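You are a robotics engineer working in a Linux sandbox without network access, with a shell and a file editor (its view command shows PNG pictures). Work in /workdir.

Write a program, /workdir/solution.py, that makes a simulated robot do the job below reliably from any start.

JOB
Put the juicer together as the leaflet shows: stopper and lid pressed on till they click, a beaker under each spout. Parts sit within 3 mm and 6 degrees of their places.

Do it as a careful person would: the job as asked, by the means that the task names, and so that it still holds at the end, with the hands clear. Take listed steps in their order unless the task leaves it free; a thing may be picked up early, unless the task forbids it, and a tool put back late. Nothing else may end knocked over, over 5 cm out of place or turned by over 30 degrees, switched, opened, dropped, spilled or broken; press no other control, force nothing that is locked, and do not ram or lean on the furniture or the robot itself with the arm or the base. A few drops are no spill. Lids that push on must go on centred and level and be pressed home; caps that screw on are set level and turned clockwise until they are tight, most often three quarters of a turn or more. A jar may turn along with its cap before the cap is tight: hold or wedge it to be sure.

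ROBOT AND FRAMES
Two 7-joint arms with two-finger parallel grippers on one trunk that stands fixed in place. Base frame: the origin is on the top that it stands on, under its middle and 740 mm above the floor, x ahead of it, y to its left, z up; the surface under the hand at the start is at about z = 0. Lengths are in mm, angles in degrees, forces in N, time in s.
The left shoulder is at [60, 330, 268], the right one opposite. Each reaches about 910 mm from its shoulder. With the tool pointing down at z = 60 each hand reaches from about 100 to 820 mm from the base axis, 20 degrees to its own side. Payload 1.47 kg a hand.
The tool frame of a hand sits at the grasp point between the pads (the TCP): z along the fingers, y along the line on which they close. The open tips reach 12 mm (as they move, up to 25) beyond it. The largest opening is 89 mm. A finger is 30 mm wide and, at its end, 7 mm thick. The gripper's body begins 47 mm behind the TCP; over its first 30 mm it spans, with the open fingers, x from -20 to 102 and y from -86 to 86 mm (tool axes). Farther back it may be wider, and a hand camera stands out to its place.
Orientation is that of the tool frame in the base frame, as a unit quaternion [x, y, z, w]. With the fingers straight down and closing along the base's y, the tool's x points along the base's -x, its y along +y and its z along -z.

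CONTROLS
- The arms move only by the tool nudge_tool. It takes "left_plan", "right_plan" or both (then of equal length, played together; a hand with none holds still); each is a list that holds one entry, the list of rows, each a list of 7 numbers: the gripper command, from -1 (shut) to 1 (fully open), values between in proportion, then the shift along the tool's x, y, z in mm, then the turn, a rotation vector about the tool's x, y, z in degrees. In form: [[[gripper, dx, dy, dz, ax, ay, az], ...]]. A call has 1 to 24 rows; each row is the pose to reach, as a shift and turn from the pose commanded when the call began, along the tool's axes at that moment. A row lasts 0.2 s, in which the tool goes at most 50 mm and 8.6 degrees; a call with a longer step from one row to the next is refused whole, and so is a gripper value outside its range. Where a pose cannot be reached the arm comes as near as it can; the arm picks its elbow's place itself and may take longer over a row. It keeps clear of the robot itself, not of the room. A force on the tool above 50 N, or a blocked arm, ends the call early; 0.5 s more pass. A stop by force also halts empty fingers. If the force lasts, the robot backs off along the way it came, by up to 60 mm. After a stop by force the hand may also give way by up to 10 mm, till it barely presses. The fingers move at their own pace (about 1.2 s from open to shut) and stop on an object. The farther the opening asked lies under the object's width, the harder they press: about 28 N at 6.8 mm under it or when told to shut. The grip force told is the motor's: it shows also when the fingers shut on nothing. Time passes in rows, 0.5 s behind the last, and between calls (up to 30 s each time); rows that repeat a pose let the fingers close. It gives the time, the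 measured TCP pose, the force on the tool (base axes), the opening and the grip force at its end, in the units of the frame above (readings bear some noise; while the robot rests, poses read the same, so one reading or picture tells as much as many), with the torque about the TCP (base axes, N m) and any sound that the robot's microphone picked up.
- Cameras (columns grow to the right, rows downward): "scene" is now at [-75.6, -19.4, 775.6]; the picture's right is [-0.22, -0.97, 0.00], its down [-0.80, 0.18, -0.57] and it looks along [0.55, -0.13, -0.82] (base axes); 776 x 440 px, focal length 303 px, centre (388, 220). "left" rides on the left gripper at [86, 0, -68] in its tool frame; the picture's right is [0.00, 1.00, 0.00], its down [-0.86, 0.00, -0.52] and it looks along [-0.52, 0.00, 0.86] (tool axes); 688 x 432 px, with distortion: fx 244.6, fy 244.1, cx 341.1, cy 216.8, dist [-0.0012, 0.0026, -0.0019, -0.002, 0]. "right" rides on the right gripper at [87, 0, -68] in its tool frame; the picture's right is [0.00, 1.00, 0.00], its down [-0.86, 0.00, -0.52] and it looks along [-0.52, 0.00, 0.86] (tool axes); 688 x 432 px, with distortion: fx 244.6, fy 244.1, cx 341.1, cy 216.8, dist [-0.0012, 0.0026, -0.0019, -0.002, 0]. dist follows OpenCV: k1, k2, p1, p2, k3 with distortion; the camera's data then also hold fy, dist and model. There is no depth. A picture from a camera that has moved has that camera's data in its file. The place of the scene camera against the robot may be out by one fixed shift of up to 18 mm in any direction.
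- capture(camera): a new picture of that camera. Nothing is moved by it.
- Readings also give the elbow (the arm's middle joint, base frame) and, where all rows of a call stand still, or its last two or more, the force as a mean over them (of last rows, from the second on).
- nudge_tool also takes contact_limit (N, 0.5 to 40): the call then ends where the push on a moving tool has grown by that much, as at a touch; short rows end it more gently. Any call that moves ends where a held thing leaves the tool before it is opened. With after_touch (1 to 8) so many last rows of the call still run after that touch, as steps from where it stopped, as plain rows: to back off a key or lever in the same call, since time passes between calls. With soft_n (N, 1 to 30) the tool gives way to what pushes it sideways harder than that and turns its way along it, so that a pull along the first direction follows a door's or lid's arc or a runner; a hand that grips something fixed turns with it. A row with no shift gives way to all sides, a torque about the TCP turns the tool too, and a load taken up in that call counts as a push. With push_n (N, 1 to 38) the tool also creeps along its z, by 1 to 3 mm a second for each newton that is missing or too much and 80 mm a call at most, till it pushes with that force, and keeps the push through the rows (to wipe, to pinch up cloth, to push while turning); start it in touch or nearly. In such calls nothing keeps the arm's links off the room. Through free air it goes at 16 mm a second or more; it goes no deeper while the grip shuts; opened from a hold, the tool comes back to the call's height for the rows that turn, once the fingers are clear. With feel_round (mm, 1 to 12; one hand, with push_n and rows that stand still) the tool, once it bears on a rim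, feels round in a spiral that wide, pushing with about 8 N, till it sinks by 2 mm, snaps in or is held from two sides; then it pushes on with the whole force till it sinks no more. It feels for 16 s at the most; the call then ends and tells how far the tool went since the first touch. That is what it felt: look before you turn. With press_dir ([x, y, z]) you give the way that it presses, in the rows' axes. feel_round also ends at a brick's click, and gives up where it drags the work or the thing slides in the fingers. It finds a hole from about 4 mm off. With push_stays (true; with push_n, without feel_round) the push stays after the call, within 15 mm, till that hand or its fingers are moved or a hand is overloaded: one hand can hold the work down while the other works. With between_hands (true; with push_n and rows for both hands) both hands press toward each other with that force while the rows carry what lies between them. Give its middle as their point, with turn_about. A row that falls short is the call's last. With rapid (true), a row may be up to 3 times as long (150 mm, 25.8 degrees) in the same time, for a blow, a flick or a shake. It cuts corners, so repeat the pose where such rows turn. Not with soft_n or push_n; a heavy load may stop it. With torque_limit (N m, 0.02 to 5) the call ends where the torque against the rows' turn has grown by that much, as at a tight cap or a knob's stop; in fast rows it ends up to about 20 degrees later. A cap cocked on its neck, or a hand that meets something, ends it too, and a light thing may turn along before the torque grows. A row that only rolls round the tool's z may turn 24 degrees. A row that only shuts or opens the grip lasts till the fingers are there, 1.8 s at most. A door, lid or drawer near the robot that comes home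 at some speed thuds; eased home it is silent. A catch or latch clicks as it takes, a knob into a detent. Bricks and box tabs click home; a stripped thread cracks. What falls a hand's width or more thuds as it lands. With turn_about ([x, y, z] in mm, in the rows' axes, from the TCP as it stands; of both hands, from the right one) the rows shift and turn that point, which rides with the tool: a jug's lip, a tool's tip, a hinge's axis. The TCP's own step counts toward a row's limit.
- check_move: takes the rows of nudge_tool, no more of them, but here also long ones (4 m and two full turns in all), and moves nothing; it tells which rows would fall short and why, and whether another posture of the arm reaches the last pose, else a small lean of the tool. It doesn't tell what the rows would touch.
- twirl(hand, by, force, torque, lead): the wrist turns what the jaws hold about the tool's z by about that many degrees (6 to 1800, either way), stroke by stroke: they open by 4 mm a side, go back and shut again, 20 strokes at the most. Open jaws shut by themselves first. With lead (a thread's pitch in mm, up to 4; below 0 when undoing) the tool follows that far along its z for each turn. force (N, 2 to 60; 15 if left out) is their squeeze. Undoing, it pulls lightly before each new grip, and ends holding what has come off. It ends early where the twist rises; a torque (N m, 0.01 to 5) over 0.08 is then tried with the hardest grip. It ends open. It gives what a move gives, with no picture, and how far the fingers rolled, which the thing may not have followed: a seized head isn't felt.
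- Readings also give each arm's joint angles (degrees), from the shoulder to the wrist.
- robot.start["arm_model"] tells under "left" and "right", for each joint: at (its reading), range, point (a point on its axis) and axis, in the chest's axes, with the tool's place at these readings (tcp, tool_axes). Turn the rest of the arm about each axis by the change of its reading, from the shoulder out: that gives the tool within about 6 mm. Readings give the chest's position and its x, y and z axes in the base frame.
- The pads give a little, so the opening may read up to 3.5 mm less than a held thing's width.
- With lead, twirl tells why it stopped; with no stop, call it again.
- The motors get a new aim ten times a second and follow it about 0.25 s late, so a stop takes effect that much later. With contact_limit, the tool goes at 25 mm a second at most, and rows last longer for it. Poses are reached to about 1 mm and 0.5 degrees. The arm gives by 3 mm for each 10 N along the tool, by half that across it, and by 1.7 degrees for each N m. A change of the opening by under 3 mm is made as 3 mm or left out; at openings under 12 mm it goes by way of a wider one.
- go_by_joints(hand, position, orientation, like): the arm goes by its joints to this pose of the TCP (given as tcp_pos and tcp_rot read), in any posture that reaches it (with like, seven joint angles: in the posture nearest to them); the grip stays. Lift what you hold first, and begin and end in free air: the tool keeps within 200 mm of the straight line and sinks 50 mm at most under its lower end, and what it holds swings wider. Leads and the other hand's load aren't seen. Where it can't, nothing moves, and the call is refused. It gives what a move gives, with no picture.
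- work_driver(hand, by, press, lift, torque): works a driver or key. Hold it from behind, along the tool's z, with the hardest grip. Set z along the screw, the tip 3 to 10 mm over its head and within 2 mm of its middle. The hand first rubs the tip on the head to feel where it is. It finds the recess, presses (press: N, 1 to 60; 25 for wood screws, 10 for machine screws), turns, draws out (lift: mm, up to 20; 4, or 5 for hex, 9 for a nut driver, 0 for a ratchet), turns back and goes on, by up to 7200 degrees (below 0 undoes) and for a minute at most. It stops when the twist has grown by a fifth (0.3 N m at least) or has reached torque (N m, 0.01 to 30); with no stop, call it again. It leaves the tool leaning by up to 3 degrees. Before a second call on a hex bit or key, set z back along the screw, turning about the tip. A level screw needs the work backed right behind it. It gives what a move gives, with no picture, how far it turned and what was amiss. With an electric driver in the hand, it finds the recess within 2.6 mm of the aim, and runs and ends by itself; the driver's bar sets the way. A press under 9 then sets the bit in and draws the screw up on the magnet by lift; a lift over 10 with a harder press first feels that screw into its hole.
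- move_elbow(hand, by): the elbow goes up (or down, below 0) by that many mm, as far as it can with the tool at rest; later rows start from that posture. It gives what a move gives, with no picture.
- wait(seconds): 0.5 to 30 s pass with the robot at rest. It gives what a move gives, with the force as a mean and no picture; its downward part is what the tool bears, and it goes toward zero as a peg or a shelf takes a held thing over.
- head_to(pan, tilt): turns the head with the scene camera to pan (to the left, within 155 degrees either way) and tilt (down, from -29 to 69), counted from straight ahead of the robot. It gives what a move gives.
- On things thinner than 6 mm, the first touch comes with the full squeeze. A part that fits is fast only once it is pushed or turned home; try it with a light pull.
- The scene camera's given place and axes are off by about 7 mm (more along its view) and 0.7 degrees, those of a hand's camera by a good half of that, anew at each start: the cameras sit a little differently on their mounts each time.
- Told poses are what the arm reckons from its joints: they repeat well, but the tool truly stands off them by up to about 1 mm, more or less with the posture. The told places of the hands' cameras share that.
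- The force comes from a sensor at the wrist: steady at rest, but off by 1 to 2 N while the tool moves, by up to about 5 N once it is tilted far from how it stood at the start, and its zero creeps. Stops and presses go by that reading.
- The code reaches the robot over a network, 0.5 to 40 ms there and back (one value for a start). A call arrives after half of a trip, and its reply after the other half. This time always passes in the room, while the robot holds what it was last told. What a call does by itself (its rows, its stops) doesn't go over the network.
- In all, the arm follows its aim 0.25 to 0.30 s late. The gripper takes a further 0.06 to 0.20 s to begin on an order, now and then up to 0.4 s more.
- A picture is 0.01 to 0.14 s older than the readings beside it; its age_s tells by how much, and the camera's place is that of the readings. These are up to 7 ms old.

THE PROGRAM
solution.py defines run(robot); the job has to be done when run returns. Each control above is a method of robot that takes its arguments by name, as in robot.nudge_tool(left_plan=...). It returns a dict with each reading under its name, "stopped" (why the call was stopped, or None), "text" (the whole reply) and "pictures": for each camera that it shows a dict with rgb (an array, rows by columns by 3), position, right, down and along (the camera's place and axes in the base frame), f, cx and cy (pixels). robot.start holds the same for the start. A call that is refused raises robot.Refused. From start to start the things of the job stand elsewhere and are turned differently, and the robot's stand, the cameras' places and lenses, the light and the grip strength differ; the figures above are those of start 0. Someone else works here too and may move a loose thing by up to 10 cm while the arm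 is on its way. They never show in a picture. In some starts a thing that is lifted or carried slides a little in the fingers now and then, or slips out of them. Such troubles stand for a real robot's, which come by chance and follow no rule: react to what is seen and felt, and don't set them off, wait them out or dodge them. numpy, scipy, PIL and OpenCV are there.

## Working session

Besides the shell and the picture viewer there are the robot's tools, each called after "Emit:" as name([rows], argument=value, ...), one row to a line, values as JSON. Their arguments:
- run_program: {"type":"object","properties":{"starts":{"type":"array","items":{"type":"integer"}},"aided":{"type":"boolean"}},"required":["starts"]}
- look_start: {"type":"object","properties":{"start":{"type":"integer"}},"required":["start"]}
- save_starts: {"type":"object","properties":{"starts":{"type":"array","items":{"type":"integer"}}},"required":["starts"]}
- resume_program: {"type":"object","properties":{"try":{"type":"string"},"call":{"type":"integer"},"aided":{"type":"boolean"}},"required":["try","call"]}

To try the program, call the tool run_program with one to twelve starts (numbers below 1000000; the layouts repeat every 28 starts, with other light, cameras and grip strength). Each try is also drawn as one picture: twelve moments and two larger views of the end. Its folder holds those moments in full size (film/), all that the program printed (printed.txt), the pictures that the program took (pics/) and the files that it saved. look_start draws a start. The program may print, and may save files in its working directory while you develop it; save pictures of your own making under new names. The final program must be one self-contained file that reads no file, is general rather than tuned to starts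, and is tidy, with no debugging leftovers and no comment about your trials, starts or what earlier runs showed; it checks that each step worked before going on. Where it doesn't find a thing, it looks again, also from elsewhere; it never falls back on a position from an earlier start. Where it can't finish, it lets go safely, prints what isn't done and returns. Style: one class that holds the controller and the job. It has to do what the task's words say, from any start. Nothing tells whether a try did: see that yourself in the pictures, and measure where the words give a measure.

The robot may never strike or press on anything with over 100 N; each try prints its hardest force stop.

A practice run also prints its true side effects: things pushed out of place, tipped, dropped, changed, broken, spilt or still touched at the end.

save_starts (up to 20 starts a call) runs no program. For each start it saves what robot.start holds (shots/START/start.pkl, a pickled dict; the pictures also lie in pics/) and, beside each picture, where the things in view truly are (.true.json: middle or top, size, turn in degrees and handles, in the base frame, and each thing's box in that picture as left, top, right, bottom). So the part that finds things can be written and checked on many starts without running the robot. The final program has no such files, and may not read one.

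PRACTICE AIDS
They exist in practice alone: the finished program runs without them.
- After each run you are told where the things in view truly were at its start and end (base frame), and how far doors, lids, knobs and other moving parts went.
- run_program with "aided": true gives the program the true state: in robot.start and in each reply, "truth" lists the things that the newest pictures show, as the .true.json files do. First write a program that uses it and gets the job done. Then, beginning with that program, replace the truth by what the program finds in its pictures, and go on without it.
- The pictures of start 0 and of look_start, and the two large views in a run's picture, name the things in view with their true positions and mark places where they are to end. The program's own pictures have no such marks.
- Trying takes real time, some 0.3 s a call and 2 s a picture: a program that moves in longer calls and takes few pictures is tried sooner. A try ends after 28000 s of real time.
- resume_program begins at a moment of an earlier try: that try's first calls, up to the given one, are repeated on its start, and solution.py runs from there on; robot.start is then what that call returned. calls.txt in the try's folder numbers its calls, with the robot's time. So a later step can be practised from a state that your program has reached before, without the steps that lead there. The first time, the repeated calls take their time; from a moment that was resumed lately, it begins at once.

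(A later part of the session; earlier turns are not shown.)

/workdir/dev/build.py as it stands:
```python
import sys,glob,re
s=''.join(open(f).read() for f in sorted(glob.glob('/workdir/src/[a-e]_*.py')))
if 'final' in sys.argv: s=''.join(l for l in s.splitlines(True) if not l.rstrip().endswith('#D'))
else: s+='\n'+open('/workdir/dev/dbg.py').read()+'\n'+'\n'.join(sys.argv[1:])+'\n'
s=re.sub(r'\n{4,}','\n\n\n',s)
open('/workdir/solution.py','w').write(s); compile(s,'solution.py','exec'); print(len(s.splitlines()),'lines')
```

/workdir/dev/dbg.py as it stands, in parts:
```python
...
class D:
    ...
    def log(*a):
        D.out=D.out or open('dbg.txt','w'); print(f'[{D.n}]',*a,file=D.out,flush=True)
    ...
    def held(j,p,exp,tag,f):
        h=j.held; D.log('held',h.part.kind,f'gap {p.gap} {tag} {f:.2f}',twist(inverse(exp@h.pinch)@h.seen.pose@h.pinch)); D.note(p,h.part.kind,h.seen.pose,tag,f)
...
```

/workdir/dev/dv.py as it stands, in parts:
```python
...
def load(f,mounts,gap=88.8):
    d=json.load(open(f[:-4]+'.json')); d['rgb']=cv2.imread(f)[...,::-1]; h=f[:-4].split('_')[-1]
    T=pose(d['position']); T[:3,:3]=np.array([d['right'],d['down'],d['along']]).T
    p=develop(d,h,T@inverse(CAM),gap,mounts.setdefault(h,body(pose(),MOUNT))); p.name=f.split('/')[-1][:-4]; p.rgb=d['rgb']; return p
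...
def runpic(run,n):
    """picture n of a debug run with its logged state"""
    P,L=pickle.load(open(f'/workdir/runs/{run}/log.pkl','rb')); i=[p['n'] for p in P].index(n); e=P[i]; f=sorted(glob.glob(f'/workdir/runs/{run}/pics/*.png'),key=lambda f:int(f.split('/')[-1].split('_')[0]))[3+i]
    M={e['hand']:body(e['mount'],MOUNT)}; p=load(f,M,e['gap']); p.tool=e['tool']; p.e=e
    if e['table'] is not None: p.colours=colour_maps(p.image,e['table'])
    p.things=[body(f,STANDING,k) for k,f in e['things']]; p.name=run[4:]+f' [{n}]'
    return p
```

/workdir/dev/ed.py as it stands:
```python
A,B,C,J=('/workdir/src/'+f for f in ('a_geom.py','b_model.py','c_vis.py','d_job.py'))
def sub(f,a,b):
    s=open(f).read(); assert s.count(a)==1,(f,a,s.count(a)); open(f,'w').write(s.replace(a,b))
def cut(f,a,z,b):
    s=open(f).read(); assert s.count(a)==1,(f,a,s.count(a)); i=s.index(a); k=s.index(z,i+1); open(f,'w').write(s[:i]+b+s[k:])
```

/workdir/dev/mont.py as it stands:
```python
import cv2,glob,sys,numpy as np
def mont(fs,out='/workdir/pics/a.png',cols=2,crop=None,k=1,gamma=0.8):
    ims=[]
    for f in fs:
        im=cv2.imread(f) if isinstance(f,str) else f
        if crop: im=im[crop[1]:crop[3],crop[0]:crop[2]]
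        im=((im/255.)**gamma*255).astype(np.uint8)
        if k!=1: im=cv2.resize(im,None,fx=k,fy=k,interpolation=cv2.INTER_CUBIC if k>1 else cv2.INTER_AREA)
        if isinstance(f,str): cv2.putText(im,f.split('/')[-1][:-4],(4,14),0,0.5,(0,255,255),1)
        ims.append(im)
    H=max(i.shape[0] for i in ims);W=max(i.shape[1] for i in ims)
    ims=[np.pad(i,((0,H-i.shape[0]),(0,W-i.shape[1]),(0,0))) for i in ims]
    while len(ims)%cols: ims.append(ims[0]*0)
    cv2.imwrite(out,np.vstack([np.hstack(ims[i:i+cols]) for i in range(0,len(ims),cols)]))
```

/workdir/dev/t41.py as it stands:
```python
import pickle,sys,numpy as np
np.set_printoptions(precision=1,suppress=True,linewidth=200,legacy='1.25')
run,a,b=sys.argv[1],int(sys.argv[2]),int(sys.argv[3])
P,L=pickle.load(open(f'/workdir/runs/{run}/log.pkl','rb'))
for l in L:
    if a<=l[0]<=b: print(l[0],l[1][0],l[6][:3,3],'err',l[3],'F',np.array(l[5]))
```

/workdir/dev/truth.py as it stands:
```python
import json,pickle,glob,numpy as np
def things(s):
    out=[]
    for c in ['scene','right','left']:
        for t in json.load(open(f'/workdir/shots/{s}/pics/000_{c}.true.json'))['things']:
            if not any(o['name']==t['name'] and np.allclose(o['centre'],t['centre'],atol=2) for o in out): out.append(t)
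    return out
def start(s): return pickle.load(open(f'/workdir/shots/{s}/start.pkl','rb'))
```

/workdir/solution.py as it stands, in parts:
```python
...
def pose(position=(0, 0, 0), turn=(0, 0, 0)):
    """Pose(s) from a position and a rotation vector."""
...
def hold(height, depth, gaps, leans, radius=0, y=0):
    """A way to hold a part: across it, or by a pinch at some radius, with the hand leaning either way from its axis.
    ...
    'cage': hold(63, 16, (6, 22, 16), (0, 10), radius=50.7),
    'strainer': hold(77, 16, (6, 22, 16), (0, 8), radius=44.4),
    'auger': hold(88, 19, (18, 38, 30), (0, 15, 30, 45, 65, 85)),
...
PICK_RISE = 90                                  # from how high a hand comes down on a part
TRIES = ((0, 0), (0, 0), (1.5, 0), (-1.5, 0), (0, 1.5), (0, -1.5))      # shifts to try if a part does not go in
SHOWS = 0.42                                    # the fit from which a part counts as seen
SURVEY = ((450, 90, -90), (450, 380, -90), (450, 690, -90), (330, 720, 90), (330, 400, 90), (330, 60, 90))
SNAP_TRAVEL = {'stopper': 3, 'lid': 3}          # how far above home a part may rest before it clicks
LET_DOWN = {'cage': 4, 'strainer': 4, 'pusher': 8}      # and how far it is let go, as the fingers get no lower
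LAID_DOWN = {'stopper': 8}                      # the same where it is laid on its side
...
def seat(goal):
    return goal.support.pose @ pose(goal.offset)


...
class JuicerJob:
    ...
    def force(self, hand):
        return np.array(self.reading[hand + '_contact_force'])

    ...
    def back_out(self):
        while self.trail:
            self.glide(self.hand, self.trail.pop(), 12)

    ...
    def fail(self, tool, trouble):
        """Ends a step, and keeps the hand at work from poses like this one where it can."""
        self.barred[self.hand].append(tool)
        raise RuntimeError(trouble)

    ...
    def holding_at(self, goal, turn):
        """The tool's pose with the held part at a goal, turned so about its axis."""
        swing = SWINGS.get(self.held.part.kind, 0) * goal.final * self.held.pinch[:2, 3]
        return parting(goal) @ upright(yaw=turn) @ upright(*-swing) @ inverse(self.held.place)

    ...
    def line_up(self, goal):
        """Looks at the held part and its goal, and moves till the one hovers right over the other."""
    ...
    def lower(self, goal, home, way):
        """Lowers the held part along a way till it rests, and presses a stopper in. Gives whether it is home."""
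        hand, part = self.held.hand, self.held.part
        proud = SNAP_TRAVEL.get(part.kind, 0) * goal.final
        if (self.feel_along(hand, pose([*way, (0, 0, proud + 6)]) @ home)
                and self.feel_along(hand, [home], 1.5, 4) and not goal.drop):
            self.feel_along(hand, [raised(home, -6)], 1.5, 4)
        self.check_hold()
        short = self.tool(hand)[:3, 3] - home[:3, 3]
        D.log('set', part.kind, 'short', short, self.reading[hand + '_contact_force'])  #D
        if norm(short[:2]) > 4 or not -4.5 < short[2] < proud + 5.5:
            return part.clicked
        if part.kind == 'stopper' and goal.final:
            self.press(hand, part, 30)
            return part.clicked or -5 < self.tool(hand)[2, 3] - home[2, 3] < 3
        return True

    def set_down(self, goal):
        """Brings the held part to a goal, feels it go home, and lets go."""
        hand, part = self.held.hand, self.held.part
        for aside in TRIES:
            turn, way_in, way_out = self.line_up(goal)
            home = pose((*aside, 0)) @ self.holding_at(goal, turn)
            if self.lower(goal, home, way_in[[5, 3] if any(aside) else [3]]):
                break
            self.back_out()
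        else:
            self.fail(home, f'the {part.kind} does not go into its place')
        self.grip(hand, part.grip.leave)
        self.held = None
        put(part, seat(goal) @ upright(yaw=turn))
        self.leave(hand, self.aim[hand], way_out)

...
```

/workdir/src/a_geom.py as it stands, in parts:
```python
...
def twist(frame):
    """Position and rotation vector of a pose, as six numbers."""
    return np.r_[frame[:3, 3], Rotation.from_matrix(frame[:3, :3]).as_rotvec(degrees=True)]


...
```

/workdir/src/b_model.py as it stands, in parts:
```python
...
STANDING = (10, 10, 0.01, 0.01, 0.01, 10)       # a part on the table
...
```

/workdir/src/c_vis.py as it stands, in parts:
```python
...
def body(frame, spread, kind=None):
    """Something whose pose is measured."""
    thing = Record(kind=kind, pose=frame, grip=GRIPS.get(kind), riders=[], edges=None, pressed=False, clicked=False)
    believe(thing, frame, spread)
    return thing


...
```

```bash
cd /workdir; sed -n 130,233p runs/028_start275/dbg.txt | cut -c1-160 | grep -v "held lid\|carry lid"; cd dev; cat dv.py | head -60; python3 - <<'E'
from dv import *
P,L=pickle.load(open('/workdir/runs/028_start275/log.pkl','rb'))
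for p in P:
    b=[t for k,t in p['things'] if k=='base']
    if b and 80<p['n']<470:
        f=[(x[0],twist(x[1]).round(1)) for x in p.get('fits',[]) if x[0]=='base']
        print(p['n'],p['hand'],twist(b[0]).round(1),f and f[-1][1], p['held'] and p['held'][0])
E
```

```text
[239] plan lid taking [  2.6 311.2] setting [0.3 0. ]
[239]   -> right 3.1 lean 0 True
[246] track lid r [246] fit 0.69 w 1024 [-0.7 -0.8  0.  -0.  -0.  -1.6]
[249] track lid r [249] fit 0.72 w 1051 [ 0.3 -0.2  0.   0.  -0.  -0.2]
[262] track base+ r [262] fit 0.74 w 1065 [-0.6  0.8 -0.  -0.  -0.  -0. ]
[262] track bowl r [262] fit 0.74 w 448 [-0.1  0.3 -0.  -0.  -0.   0. ]
[264] track base+ r [264] fit 0.74 w 295 [ 0.1 -0.  -0.  -0.  -0.   0. ]
[264] track bowl r [264] fit 0.77 w 127 [ 0.4  0.  -0.   0.  -0.  -0. ]
[267] set lid short [ 0.3  0.5 19. ] [1.1, 1.5, -1.1]
[274] track base+ r [274] fit 0.78 w 234 [-0.1 -0.  -0.  -0.  -0.   0. ]
[274] track bowl r [274] fit 0.77 w 123 [ 0.3  0.  -0.  -0.  -0.  -0. ]
[277] set lid short [ 0.1  1.  17.5] [1.0, 1.3, -0.9]
[284] track base+ r [284] fit 0.73 w 242 [-0.  0. -0. -0. -0.  0.]
[284] track bowl r [284] fit 0.71 w 130 [ 0.2  0.  -0.  -0.  -0.  -0.1]
[288] set lid short [-0.2  1.1 17. ] [1.4, 1.8, -1.0]
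[296] track base+ r [296] fit 0.75 w 269 [ 0.1 -0.2  0.  -0.  -0.   0. ]
[296] track bowl r [296] fit 0.76 w 133 [ 0. -0. -0.  0. -0.  0.]
[300] set lid short [ 0.4  0.8 18.7] [0.7, 1.7, -0.9]
[308] track base+ r [308] fit 0.78 w 326 [ 0.1  0.2 -0.  -0.  -0.   0. ]
[308] track bowl r [308] fit 0.75 w 134 [ 0.1  0.  -0.   0.  -0.  -0. ]
[312] set lid short [-0.3  0.1 20.3] [0.3, -0.1, -2.2]
[320] track base+ r [320] fit 0.75 w 433 [-0.2  0.1  0.  -0.  -0.   0. ]
[320] track bowl r [320] fit 0.73 w 158 [-0.1 -0.  -0.   0.  -0.   0. ]
[324] set lid short [-0.4  0.3 19.7] [0.1, -0.2, -2.5]
[327] TROUBLE the lid does not go into its place
[340] set lid short [ 0.4 -0.3  0.5] [0.0, -0.5, -1.9]
[355] recognise lid 0.70@[179.6 140.5  57.5]t0 0.70@[179.6 140.5  57.5]t0
[355] plan lid taking [0.  2.4] setting [5. 0.]
[355]   -> left 2.8 lean 15 True
[363] track lid l [363] fit 0.43 w 851 [ 1.4 -1.2 -0.  -0.  -0.   0.8]
[366] track lid l [366] fit 0.46 w 886 [-0.2 -0.2  0.  -0.   0.  -2.3]
[379] track base+ l [379] fit 0.69 w 76 [ 0. -1. -0.  0.  0. -0.]
[382] set lid short [ 0.4 -0.2 20.8] [0.0, 0.3, -2.5]
[389] track base+ l [389] fit 0.34 w 71 [ 0.2 -0.5 -0.   0.   0.  -0. ]
[392] set lid short [-0.3 -0.2 21.4] [0.6, 1.1, -1.9]
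[399] track base+ l [399] fit 0.23 w 67 [ 0.2 -0.6 -0.   0.   0.  -0. ]
[403] set lid short [ 0.2 -0.  19.9] [-0.3, 0.2, -2.3]
[411] track base+ l [411] fit 0.26 w 74 [ 0.1 -0.5 -0.   0.   0.  -0. ]
[415] set lid short [-0.  -0.  16.2] [0.3, 0.5, -1.9]
[423] track base+ l [423] fit 0.85 w 104 [ 0.1 -1.6 -0.   0.   0.   0. ]
[423] track bowl l [423] fit 0.87 w 47 [ 0.  -0.1 -0.   0.  -0.   0.1]
[429] set lid short [ 0.1 -0.5  0.4] [1.4, -1.1, -2.0]
[434] track base+ l [434] fit 0.79 w 334 [-0.3 -0.2 -0.   0.  -0.  -0. ]
[434] track lid l [434] fit 0.62 w 895 [-0.7  0.5  1.   0.2 -1.   0.5]
[434] sits lid 1 [-0.4  0.7  1. ] tilt 1.0 turn 0.5
[440] press_on -0.2
[441]   press 250.6 2.7
[442]   press 250.3 4.8
[443]   press 250.1 6.5
[444]   press 250.0 9.6
[445] heard snap
[445]   press 248.6 9.9
[447] == done lid clock 682.9 real 1443 cpu 158
import sys,json,glob,os,time,pickle
sys.path.insert(0,'/workdir/dev')
for _f in sorted(glob.glob('/workdir/src/[a-e]_*.py')): exec(compile(open(_f).read(),_f,'exec'),globals())
from mont import mont
import truth as TR
np.set_printoptions(precision=2,suppress=True,linewidth=160)
NAMES={'juicer base':'base','juicer bowl':'bowl','wiper cage':'cage','strainer':'strainer','auger':'auger','pusher':'pusher','beaker':'beaker','spout stopper':'stopper','juicer lid':'lid'}
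OFF={'base':(0,5.4),'bowl':(1,8),'lid':(0,5.5)}
def true_things(L):
    out=[]
    for t in (TR.things(L) if isinstance(L,int) else L):
        k=NAMES.get(t['name'])
        if k: out.append(body(upright(t['centre'][0],t['centre'][1],t['foot_top_z'][0],t['yaw'])@upright(*(-np.array(OFF.get(k,(0,0))))),STANDING,k))
    return out
CAM=np.eye(4); CAM[:3,:3]=Rotation.from_matrix(np.array([[0,1,0],[-0.857,0,-0.515],[-0.515,0,0.857]]).T).as_matrix(); CAM[:3,3]=[86.5,0,-68]; CAM=CAM@pose([0.04,-0.25,0.67],[-0.15,0,0])
def load(f,mounts,gap=88.8):
    d=json.load(open(f[:-4]+'.json')); d['rgb']=cv2.imread(f)[...,::-1]; h=f[:-4].split('_')[-1]
    T=pose(d['position']); T[:3,:3]=np.array([d['right'],d['down'],d['along']]).T
    p=develop(d,h,T@inverse(CAM),gap,mounts.setdefault(h,body(pose(),MOUNT))); p.name=f.split('/')[-1][:-4]; p.rgb=d['rgb']; return p
def colourise(ps):
    for h in {p.hand for p in ps}:
        t=table_colour([p for p in ps if p.hand==h])
        for p in ps:
            if p.hand==h: p.colours=colour_maps(p.image,t); p.table=t
def overlay(p,ts,others=(),size=450,pad=10,full=False,draw=True,gamma=0.7):
    uv=np.vstack([trace(p,t.pose,*edges_in_sight(p,t,list(ts)+list(others)))[0] for t in ts])
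    if full or len(uv)<3: lo=np.zeros(2,int); hi=np.array(p.image.shape[1::-1])
    else: lo=np.maximum(uv.min(0)-pad,0).astype(int); hi=np.minimum(uv.max(0)+pad,p.image.shape[1::-1]).astype(int)
    k=size/max(hi-lo)
    im=cv2.resize(p.rgb[lo[1]:hi[1],lo[0]:hi[0],::-1],None,fx=k,fy=k,interpolation=cv2.INTER_CUBIC)
    im=((im/255.)**gamma*255).astype(np.uint8)
    if draw:
        for q in uv: cv2.circle(im,tuple((((q-lo+0.5)*k-0.5)*16).astype(int)),14,(255,255,0),-1,cv2.LINE_AA,4)
    cv2.putText(im,p.name,(2,12),0,0.45,(0,255,255),1)
    return im
def runpic(run,n):
    """picture n of a debug run with its logged state"""
    P,L=pickle.load(open(f'/workdir/runs/{run}/log.pkl','rb')); i=[p['n'] for p in P].index(n); e=P[i]; f=sorted(glob.glob(f'/workdir/runs/{run}/pics/*.png'),key=lambda f:int(f.split('/')[-1].split('_')[0]))[3+i]
    M={e['hand']:body(e['mount'],MOUNT)}; p=load(f,M,e['gap']); p.tool=e['tool']; p.e=e
    if e['table'] is not None: p.colours=colour_maps(p.image,e['table'])
    p.things=[body(f,STANDING,k) for k,f in e['things']]; p.name=run[4:]+f' [{n}]'
    return p
83 left [254.9 -57.3   0.    0.   -0.  158.4] [] None
86 left [254.9 -57.3   0.    0.   -0.  158.4] [] None
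91 left [254.9 -57.3   0.    0.   -0.  158.4] [] None
95 left [254.9 -57.3   0.    0.   -0.  158.4] [] bowl
99 left [254.9 -57.3   0.    0.   -0.  158.4] [255.2 -55.8   0.   -0.   -0.  158.4] bowl
108 left [255.2 -55.8   0.   -0.   -0.  158.4] [255.3 -56.3   0.   -0.   -0.  158.2] None
115 right [255.3 -56.3   0.   -0.   -0.  158.2] [] None
118 right [255.3 -56.3   0.   -0.   -0.  158.2] [] None
123 right [255.3 -56.3   0.   -0.   -0.  158.2] [] None
127 right [255.3 -56.3   0.   -0.   -0.  158.2] [] stopper
131 right [255.3 -56.3   0.   -0.   -0.  158.2] [256.  -57.3  -0.   -0.   -0.  158. ] stopper
133 right [256.  -57.3  -0.   -0.   -0.  158. ] [256.3 -57.4  -0.    0.   -0.  158. ] stopper
154 right [256.3 -57.4  -0.    0.   -0.  158. ] [] None
157 right [256.3 -57.4  -0.    0.   -0.  158. ] [] None
162 right [256.3 -57.4  -0.    0.   -0.  158. ] [] None
166 right [256.3 -57.4  -0.    0.   -0.  158. ] [] cage
170 right [256.3 -57.4  -0.    0.   -0.  158. ] [255.1 -57.9  -0.    0.   -0.  158. ] cage
179 right [255.1 -57.9  -0.    0.   -0.  158. ] [254.8 -57.3  -0.    0.   -0.  158. ] None
182 right [254.8 -57.3  -0.    0.   -0.  158. ] [] None
185 right [254.8 -57.3  -0.    0.   -0.  158. ] [] None
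190 right [254.8 -57.3  -0.    0.   -0.  158. ] [] None
194 right [254.8 -57.3  -0.    0.   -0.  158. ] [] strainer
198 right [254.8 -57.3  -0.    0.   -0.  158. ] [255.  -58.   -0.    0.   -0.  157.9] strainer
207 right [255.  -58.   -0.    0.   -0.  157.9] [255.1 -57.7  -0.    0.   -0.  158. ] None
214 left [255.1 -57.7  -0.    0.   -0.  158. ] [] None
217 left [255.1 -57.7  -0.    0.   -0.  158. ] [] None
222 left [255.1 -57.7  -0.    0.   -0.  158. ] [] None
226 left [255.1 -57.7  -0.    0.   -0.  158. ] [] auger
230 left [255.1 -57.7  -0.    0.   -0.  158. ] [255.2 -56.6  -0.    0.   -0.  158. ] auger
239 left [255.2 -56.6  -0.    0.   -0.  158. ] [254.9 -56.7  -0.    0.   -0.  158.1] None
246 right [254.9 -56.7  -0.    0.   -0.  158.1] [] None
249 right [254.9 -56.7  -0.    0.   -0.  158.1] [] None
254 right [254.9 -56.7  -0.    0.   -0.  158.1] [] None
258 right [254.9 -56.7  -0.    0.   -0.  158.1] [] lid
262 right [254.9 -56.7  -0.    0.   -0.  158.1] [255.2 -57.7  -0.    0.   -0.  158.1] lid
264 right [255.2 -57.7  -0.    0.   -0.  158.1] [255.1 -57.6  -0.    0.   -0.  158.1] lid
270 right [255.1 -57.6  -0.    0.   -0.  158.1] [] lid
274 right [255.1 -57.6  -0.    0.   -0.  158.1] [255.1 -57.6  -0.    0.   -0.  158.1] lid
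280 right [255.1 -57.6  -0.    0.   -0.  158.1] [] lid
284 right [255.1 -57.6  -0.    0.   -0.  158.1] [255.1 -57.7  -0.    0.   -0.  158.2] lid
292 right [255.1 -57.7  -0.    0.   -0.  158.2] [] lid
296 right [255.1 -57.7  -0.    0.   -0.  158.2] [255.1 -57.5  -0.    0.   -0.  158.2] lid
304 right [255.1 -57.5  -0.    0.   -0.  158.2] [] lid
308 right [255.1 -57.5  -0.    0.   -0.  158.2] [254.9 -57.6  -0.    0.   -0.  158.2] lid
316 right [254.9 -57.6  -0.    0.   -0.  158.2] [] lid
320 right [254.9 -57.6  -0.    0.   -0.  158.2] [255.1 -57.8  -0.    0.   -0.  158.2] lid
328 right [255.1 -57.8  -0.    0.   -0.  158.2] [] lid
329 right [255.1 -57.8  -0.    0.   -0.  158.2] [] lid
333 right [255.1 -57.8  -0.    0.   -0.  158.2] [] lid
335 right [255.1 -57.8  -0.    0.   -0.  158.2] [] lid
348 right [255.1 -57.8  -0.    0.   -0.  158.2] [] None
351 right [255.1 -57.8  -0.    0.   -0.  158.2] [] None
355 right [255.1 -57.8  -0.    0.   -0.  158.2] [] None
363 left [255.1 -57.8  -0.    0.   -0.  158.2] [] None
366 left [255.1 -57.8  -0.    0.   -0.  158.2] [] None
371 left [255.1 -57.8  -0.    0.   -0.  158.2] [] None
375 left [255.1 -57.8  -0.    0.   -0.  158.2] [] lid
379 left [255.1 -57.8  -0.    0.   -0.  158.2] [255.4 -56.8  -0.    0.   -0.  158.2] lid
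385 left [255.1 -57.8  -0.    0.   -0.  158.2] [] lid
389 left [255.1 -57.8  -0.    0.   -0.  158.2] [255.1 -57.2  -0.    0.   -0.  158.2] lid
395 left [255.1 -57.8  -0.    0.   -0.  158.2] [] lid
399 left [255.1 -57.8  -0.    0.   -0.  158.2] [255.1 -57.1  -0.    0.   -0.  158.2] lid
407 left [255.1 -57.8  -0.    0.   -0.  158.2] [] lid
411 left [255.1 -57.8  -0.    0.   -0.  158.2] [255.1 -57.3  -0.    0.   -0.  158.2] lid
419 left [255.1 -57.8  -0.    0.   -0.  158.2] [] lid
423 left [255.1 -57.8  -0.    0.   -0.  158.2] [255.6 -56.2  -0.    0.   -0.  158.2] lid
434 left [255.6 -56.2  -0.    0.   -0.  158.2] [255.9 -56.2  -0.    0.   -0.  158.2] None
452 left [255.9 -56.2  -0.    0.   -0.  158.2] [] None
455 left [255.9 -56.2  -0.    0.   -0.  158.2] [] None
460 left [255.9 -56.2  -0.    0.   -0.  158.2] [] None
464 left [255.9 -56.2  -0.    0.   -0.  158.2] [] pusher
468 left [255.9 -56.2  -0.    0.   -0.  158.2] [256.  -57.   -0.    0.   -0.  158.2] pusher
```

```bash
cd /workdir; python3 - <<'E'
import glob,re,numpy as np,collections
np.set_printoptions(precision=1,suppress=True,legacy='1.25')
cnt=collections.Counter(); bad=collections.Counter()
for f in sorted(glob.glob('runs/02[0-8]_*/dbg.txt')):
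    t=open(f).read()
    y=re.findall(r' base 0\.\d+@\[.*?\]t0 (-?[\d.]+)',t)
    if not y: continue
    yaw=np.radians(float(y[-1])); R=np.array([[np.cos(yaw),np.sin(yaw)],[-np.sin(yaw),np.cos(yaw)]])
    for m in re.finditer(r'\[(\d+)\] set (\w+) short \[(.*?)\] \[(.*?)\]',t):
        s=np.array(m[3].split(),float); F=np.array(m[4].split(','),float); cnt[m[2]]+=1
        if s[2]>8.4:
            bad[m[2]]+=1
            print(f[5:-8],m[1],m[2],'z',s[2],'short(base frame)',R@s[:2],'F',R@F[:2],F[2])
print(cnt,bad)
E
```

```text
020_start147 205 lid z 19.6 short(base frame) [-0.4 -0.6] F [-0.4 -1.7] -1.5
020_start147 213 lid z 19.6 short(base frame) [-0.6 -0.3] F [-0.5 -1.2] -1.6
020_start147 222 lid z 18.5 short(base frame) [-0.9 -1.1] F [-0.5 -1.6] -1.7
020_start147 232 lid z 20.3 short(base frame) [-0.6 -0.8] F [-0.8  0.3] -2.0
020_start147 242 lid z 16.7 short(base frame) [-0.5 -1.1] F [-1.2 -1. ] -1.3
020_start147 252 lid z 15.5 short(base frame) [ 0.  -0.6] F [-0.8  0.1] -2.1
020_start166 204 lid z 22.0 short(base frame) [-0.2 -0.2] F [0. 0.] -1.8
024_start171 63 bowl z 29.0 short(base frame) [ 1.5 -0.6] F [2.8 0.8] -1.4
024_start173 50 bowl z 28.5 short(base frame) [-1.3 -0.1] F [-2.1  0.6] -1.9
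024_start178 234 stopper z 8.8 short(base frame) [-0.1  0.5] F [-1.5  0.1] 1.6
024_start178 250 stopper z 10.1 short(base frame) [0.1 1. ] F [-0.8 -0.2] 2.5
027_start236 300 beaker z 21.6 short(base frame) [55.2  0.9] F [-0.3  0.2] 0.4
028_start252 174 stopper z 8.8 short(base frame) [ 0.2 -0.2] F [-0.1  0.3] 0.8
028_start254 101 bowl z 58.0 short(base frame) [-0.3  0. ] F [-1.4 -0.2] -0.5
028_start254 109 bowl z 57.9 short(base frame) [-0.6 -0.1] F [-0.2 -0.4] -1.5
028_start254 118 bowl z 59.1 short(base frame) [-1.1 -0.2] F [-0.9 -0.5] -0.6
028_start275 267 lid z 19.0 short(base frame) [-0.1 -0.6] F [-0.5 -1.8] -1.1
028_start275 277 lid z 17.5 short(base frame) [ 0.3 -1. ] F [-0.5 -1.6] -0.9
028_start275 288 lid z 17.0 short(base frame) [ 0.6 -0.9] F [-0.6 -2.2] -1.0
028_start275 300 lid z 18.7 short(base frame) [-0.1 -0.9] F [-0.  -1.8] -0.9
028_start275 312 lid z 20.3 short(base frame) [0.3 0. ] F [-0.3 -0. ] -2.2
028_start275 324 lid z 19.7 short(base frame) [ 0.5 -0.1] F [-0.2  0.1] -2.5
028_start275 382 lid z 20.8 short(base frame) [-0.4  0. ] F [ 0.1 -0.3] -2.5
028_start275 392 lid z 21.4 short(base frame) [0.2 0.3] F [-0.2 -1.2] -1.9
028_start275 403 lid z 19.9 short(base frame) [-0.2 -0.1] F [ 0.4 -0.1] -2.3
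028_start275 415 lid z 16.2 short(base frame) [0. 0.] F [-0.1 -0.6] -1.9
Counter({'beaker': 109, 'lid': 72, 'stopper': 64, 'bowl': 61, 'auger': 59, 'strainer': 56, 'pusher': 56, 'cage': 54}) Counter({'lid': 17, 'bowl': 5, 'stopper': 3, 'beaker': 1})
```

```bash
cd /workdir/dev; python3 - <<'E'
from dv import *
ims=[]
for n in (264,270,379,423,434,468):
    p=runpic('028_start275',n)
    ts=[body(x[1],STANDING,x[0]) for x in p.e.get('fits',[]) if x[0] in('lid','base')]
    im=cv2.resize(p.rgb[...,::-1],None,fx=1,fy=1); im=((im/255.)**0.7*255).astype(np.uint8)
    ims.append(im)
cv2.imwrite('/workdir/pics/lid275.png',np.vstack([np.hstack(ims[i:i+2]) for i in (0,2,4)]))
E
```

```text
(no output)
```

View /workdir/pics/lid275.png

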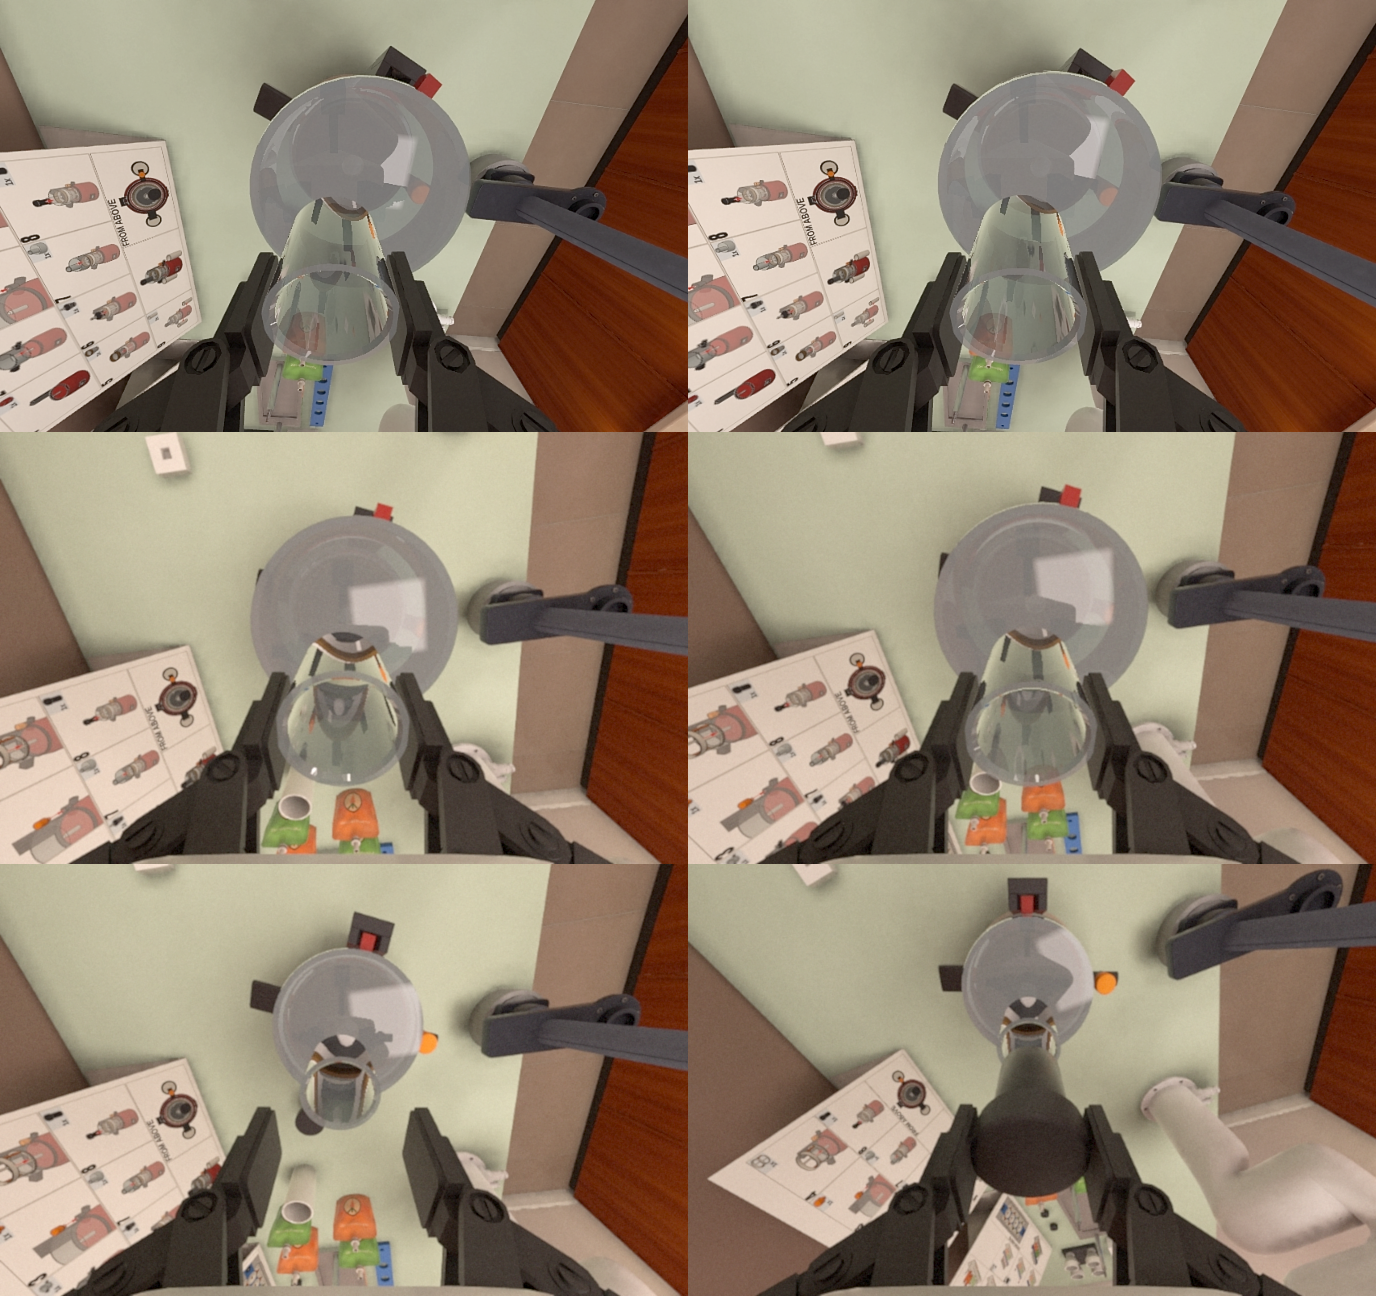

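```bash
cd /workdir; grep -n "bowl\|base" runs/028_start254/dbg.txt | sed -n 5,50p | cut -c1-170; python3 dev/t41.py 028_start254 96 128
```

```text
23:[77]      base 0.79@[ 230.2 -155.8   99. ]t0 -14.4 next []
30:[77]      bowl 0.65@[ 230.2 -451.    31. ]t0 174.2 next [0.25, 0.19, 0.04]
36:[77] plan bowl taking [  2.3 241.4] setting [0. 0.]
38:[82] track bowl r [82] fit 0.64 w 1827 [ 1.4  0.  -0.   0.  -0.   0.5]
39:[85] track bowl r [85] fit 0.56 w 1773 [ 0.  -0.4 -0.  -0.  -0.   0.3]
40:[90] held bowl gap 6.0 first 0.90 [ 0.8  0.5 -0.4 -0.  -0.8  0.5]
41:[94] held bowl gap 6.0 steady 0.84 [-0.3 -0.1 -0.1 -0.4 -0.   0.3]
42:[94] carry bowl 0.4 turn 0 [-0.  0. 38.] [-0.  0. 38.]
43:[99] held bowl gap 6.0 steady 0.70 [-0.3  1.   0.3 -0.2 -0.1 -0.1]
44:[99] track base r [99] fit 0.81 w 1293 [ 0.8  0.4  0.  -0.  -0.   0.3]
45:[101] set bowl short [-0.3  0.1 58. ] [-1.4, 0.2, -0.5]
46:[103] held bowl gap 6.0 steady 0.69 [-0.4  0.   0.5 -0.3 -0.   0.1]
47:[103] held bowl gap 6.0 slid 0.69 [-0.4  0.   0.5 -0.3 -0.   0.1]
48:[103] held bowl gap 6.0 slid 0.69 [-0.4  0.   0.5 -0.3 -0.   0.1]
49:[103] carry bowl 1.8 turn 0 [-0.  0. 38.] [-0.  0. 38.]
50:[107] held bowl gap 6.0 steady 0.69 [ 0.4 -0.2 -0.2  0.   0.  -0.1]
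51:[107] held bowl gap 6.0 slid 0.70 [ 0.4 -0.2 -0.2  0.1  0.  -0.2]
52:[107] held bowl gap 6.0 slid 0.70 [ 0.4 -0.2 -0.2  0.1  0.  -0.2]
53:[107] track base r [107] fit 0.80 w 1301 [-0.1 -0.1  0.  -0.  -0.   0. ]
54:[109] set bowl short [-0.6  0.1 57.9] [-0.3, -0.3, -1.5]
55:[111] held bowl gap 6.0 steady 0.69 [-0.3  0.2 -0.1  0.1 -0.  -0. ]
56:[111] held bowl gap 6.0 slid 0.69 [-0.2  0.2 -0.2  0.1 -0.  -0. ]
57:[111] held bowl gap 6.0 slid 0.69 [-0.2  0.2 -0.2  0.1 -0.  -0. ]
58:[111] carry bowl 1.6 turn 0 [ 0.  0. 38.] [ 0.  0. 38.]
59:[115] held bowl gap 6.0 steady 0.72 [ 0.2 -0.   0.1  0.   0.   0. ]
60:[115] track base r [115] fit 0.81 w 1317 [ 0.2  0.1  0.  -0.   0.  -0. ]
61:[118] set bowl short [-1.1  0.1 59.1] [-1.0, -0.3, -0.6]
62:[121] held bowl gap 6.0 steady 0.70 [-0.  -0.1  0.2  0.2  0.1 -0. ]
63:[121] carry bowl 1.4 turn 0 [ 0.  0. 38.] [ 0.  0. 38.]
64:[125] held bowl gap 6.0 steady 0.69 [-0.1 -0.1 -0.5 -0.2 -0.   0. ]
65:[125] held bowl gap 6.0 slid 0.69 [-0.1 -0.1 -0.5 -0.2 -0.1 -0. ]
66:[125] held bowl gap 6.0 slid 0.69 [-0.1 -0.1 -0.5 -0.2 -0.   0. ]
67:[125] track base r [125] fit 0.80 w 1316 [-0.8  0.6  0.  -0.  -0.  -0.5]
68:[131] set bowl short [0.2 0.2 1.1] [0.4, 0.1, -0.1]
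69:[136] track base r [136] fit 0.73 w 1036 [ 0.3  0.2  0.  -0.   0.  -0.2]
70:[136] track bowl r [136] fit 0.72 w 1666 [ 0.4 -0.4 -0.3 -0.  -0.7  0.1]
71:[136] sits bowl 1 [ 0.1 -0.6 -0.3] tilt 0.7 turn 0.3
72:[136] == done bowl clock 262.5 real 712 cpu 115
73:[136]    base [ 230.8 -154.8] -14.77
82:[156] track base+ r [156] fit 0.67 w 1809 [-1.5 -0.6  0.   0.   0.   0. ]
83:[156] track bowl r [156] fit 0.56 w 585 [-0.2 -0.7  0.   0.   0.  -0.7]
93:[172]    base [ 229.2 -155.1] -14.76
102:[192] track base+ r [192] fit 0.72 w 2459 [ 0.7  0.2 -0.   0.   0.   0. ]
103:[192] track bowl r [192] fit 0.76 w 1071 [ 0.5  0.6  0.   0.  -0.  -0.4]
105:[201] track base+ r [201] fit 0.74 w 2199 [-0.2  0.  -0.   0.  -0.  -0. ]
109:[201]    base [ 229.7 -155. ] -14.74
96 r [ 285.6 -261.8  267.4] err [0.4 0.4 0.1 0.2 0.3 0.3] F [ 0.5 -0.2 -1. ]
97 r [ 172.9 -151.7  331.9] err [-0.1  0.7  0.2 -0.   0.2  0.1] F [ 0.1  0.  -1.2]
98 r [ 172.6 -152.7  281.6] err [-0.4 -0.3 -0.1 -0.   0.   0. ] F [-0.1 -0.3 -1.5]
100 r [ 172.3 -152.9  281.3] err [-0.5 -0.1 -0.2  0.2 -0.2  0.2] F [-0.2 -0.2 -1.4]
102 r [ 173.  -153.5  280.4] err [ 0.2 -0.7 -1.1 -0.2  0.  -0.2] F [-0.3 -0.1 -1.6]
104 r [ 172.4 -153.6  330.7] err [-0.6 -0.1  0.3  0.1  0.1 -0. ] F [-0.1 -0.2 -1.2]
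105 r [ 172.3 -153.6  331. ] err [-0.5 -0.4  0.   0.1 -0.1 -0. ] F [ 0.  -0.1 -1.4]
106 r [ 172.5 -153.2  280.6] err [-0.3 -0.  -0.4 -0.  -0.1 -0. ] F [ 0.  -0.2 -1.7]
108 r [ 172.5 -153.1  280.8] err [-0.3 -0.3 -0.4  0.  -0.2 -0.2] F [-0.1 -0.5 -1.5]
110 r [ 172.9 -152.8  281.5] err [ 0.1  0.   0.3 -0.6 -0.   0.2] F [-0.1 -0.2 -1.6]
112 r [ 172.3 -153.   331.2] err [-0.6 -0.2 -0.3 -0.1  0.1 -0. ] F [-0.2 -0.3 -1.6]
113 r [ 172.2 -152.9  331.8] err [-0.5  0.2  0.5 -0.2 -0.   0.1] F [-0.2 -0.1 -1.5]
114 r [ 172.4 -153.1  281.4] err [-0.3 -0.   0.1 -0.2 -0.   0.1] F [-0.2 -0.2 -1.3]
116 r [ 172.4 -153.2  281.5] err [-0.5 -0.4  0.2 -0.2 -0.1  0.2] F [-0.2 -0.3 -1.2]
117 r [ 174.1 -152.3  281.8] err [-0.3  0.5  0.5 -0.2 -0.1  0.2] F [ 0.  -0.3 -1.4]
119 r [ 175.5 -152.9  281.3] err [ 1.1 -0.1  0.  -0.3 -0.1 -0.3] F [-0.1 -0.3 -1.5]
120 r [ 173.8 -152.3  281. ] err [ 0.9  0.5 -0.3 -0.3 -0.1 -0.3] F [-0.2 -0.2 -1.5]
122 r [ 173.4 -152.5  331. ] err [-0.4 -0.2  0.   0.  -0.  -0. ] F [-0.2 -0.3 -1.4]
123 r [ 173.4 -152.6  331.4] err [ 0.4  0.2  0.3 -0.2 -0.2  0.1] F [-0.1 -0.2 -1.4]
124 r [ 173.2 -153.3  281.1] err [ 0.2 -0.5  0.  -0.1 -0.1  0.1] F [ 0.  -0.1 -1.3]
126 r [ 172.2 -151.8  281.3] err [-0.2 -0.1 -0.2  0.3  0.1  0.3] F [-0.1 -0.2 -1.5]
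127 r [ 170.8 -151.1  281.9] err [-0.1  0.6  0.4  0.1 -0.2  0.1] F [-0.2 -0.3 -1.3]
128 r [ 170.7 -151.9  222.9] err [-0.2 -0.2  0.4 -0.  -0.1  0.1] F [-0.2 -0.3 -1.2]
```

```bash
cd /workdir && cp solution.py dev/solution_028.py && PYTHONPATH=dev python3 - <<'E'
from ed import *
sub(B,"'strainer': hold(77, 16, (6, 22, 16), (0, 8), radius=44.4),","'strainer': hold(78, 14, (6, 22, 16), (0, 8), radius=44.4),")
sub(B,"LET_DOWN = {'cage': 4, 'strainer': 4, 'pusher': 8}","LET_DOWN = {'cage': 4, 'strainer': 2, 'pusher': 8}")
sub(B,"""TRIES = ((0, 0), (0, 0), (1.5, 0), (-1.5, 0), (0, 1.5), (0, -1.5))      # shifts to try if a part does not go in
""","""TRIES = ((0, 0), (0, 0), (1.5, 0), (-1.5, 0), (0, 1.5), (0, -1.5))      # shifts to try if a part does not go in
DODGE = 4                                       # the lid comes down from so far aside, as its rim nearly meets the tower
""")
sub(J,"""        proud = SNAP_TRAVEL.get(part.kind, 0) * goal.final
""","""        proud = SNAP_TRAVEL.get(part.kind, 0) * goal.final
        way = way - seat(goal)[:3, 1] * DODGE * (part.kind == 'lid' and goal.final)
""")
cut(J,"""        \"\"\"Brings the held part to a goal, feels it go home, and lets go.\"\"\"
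""","""        else:
            self.fail(home, f'the {part.kind} does not go""","""        \"\"\"Brings the held part to a goal, feels it go home, and lets go. If it catches, it is tried a little aside.\"\"\"
        hand, part, tries, felt = self.held.hand, self.held.part, list(TRIES), np.zeros(2)
        while tries:
            aside = tries.pop(np.argmax(tries @ felt))
            turn, way_in, way_out = self.line_up(goal)
            home = pose((*aside, 0)) @ self.holding_at(goal, turn)
            if self.lower(goal, home, way_in[[5, 3] if any(aside) else [3]]):
                break
            caught = self.force(hand)
            self.back_out()
            felt += (caught - self.force(hand))[:2]
""")
E
python3 dev/build.py "MAXFAIL=12"; awk 'length>120' solution.py | grep -v "#D" | head; grep -n "truth" dev/dbg.py; python3 -c "
import numpy as np
t=[(0,0),(0,0),(1.5,0)]; print(np.argmax(t@np.zeros(2)), t.pop(np.argmax(t@np.array([1.,0]))))"
```

```text
2209 lines
DODGE = 4                                       # the lid comes down from so far aside, as its rim nearly meets the tower
        if r.get('stopped') and 'as much as was asked' not in r['stopped']: D.log('STOPPED',c,r['stopped'],j.tool(j.hand)[:3,3])
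        e=twist(j.tool(h)@inverse(j.aim[h])); e[:3]=j.tool(h)[:3,3]-j.aim[h][:3,3]; D.land.append((D.n,h,q is not None,e,j.joints(h),j.reading[h+'_contact_force'],j.tool(h)))
        D.pics.append(dict(n=D.n,hand=p.hand,tool=p.tool,gap=p.gap,mount=p.mount.pose.copy(),things=[(t.kind,t.pose.copy()) for t in j.things()],held=j.held and (j.held.part.kind,j.held.place.copy(),j.held.pinch),table=j.table.get(p.hand),truth=reply.get("truth")))
        D.log('track',t.kind+'+'*bool(t.riders),p.hand[0],f'[{p.n}] fit {fit:.2f} w {w:.0f}',twist(inverse(before)@t.pose)); D.note(p,t.kind,t.pose,'track',fit)
        h=j.held; D.log('held',h.part.kind,f'gap {p.gap} {tag} {f:.2f}',twist(inverse(exp@h.pinch)@h.seen.pose@h.pinch)); D.note(p,h.part.kind,h.seen.pose,tag,f)
        e=inverse(seat(j.goal))@part.pose; D.log('sits',part.kind,len(places),e[:3,3],f'tilt {tilt_of(e):.1f} turn {yaw_of(e):.1f}')
            if t in () or any(t is x for x in c): D.log('    ',t.kind,D.show(t),round(float(yaw_of(t.pose)),1),'next',[round(float(x.fit),2) for x in c if x.kind==t.kind and not any(x is y for y in j.things())])
        D.log('== done',s,'clock',j.reading['clock'],'real',round(time.time()-D.t0),'cpu',round(time.process_time())); D.save()
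20:        D.pics.append(dict(n=D.n,hand=p.hand,tool=p.tool,gap=p.gap,mount=p.mount.pose.copy(),things=[(t.kind,t.pose.copy()) for t in j.things()],held=j.held and (j.held.part.kind,j.held.place.copy(),j.held.pinch),table=j.table.get(p.hand),truth=reply.get("truth")))
0 (1.5, 0)
```

```bash
cd /workdir && PYTHONPATH=dev python3 - <<'E'
from ed import *
sub(B,"# the lid comes down from so far aside, as its rim nearly meets the tower","# the lid comes down from so far aside, to keep its rim off the tower")
E
python3 dev/build.py "MAXFAIL=12"
```

```text
2209 lines
```

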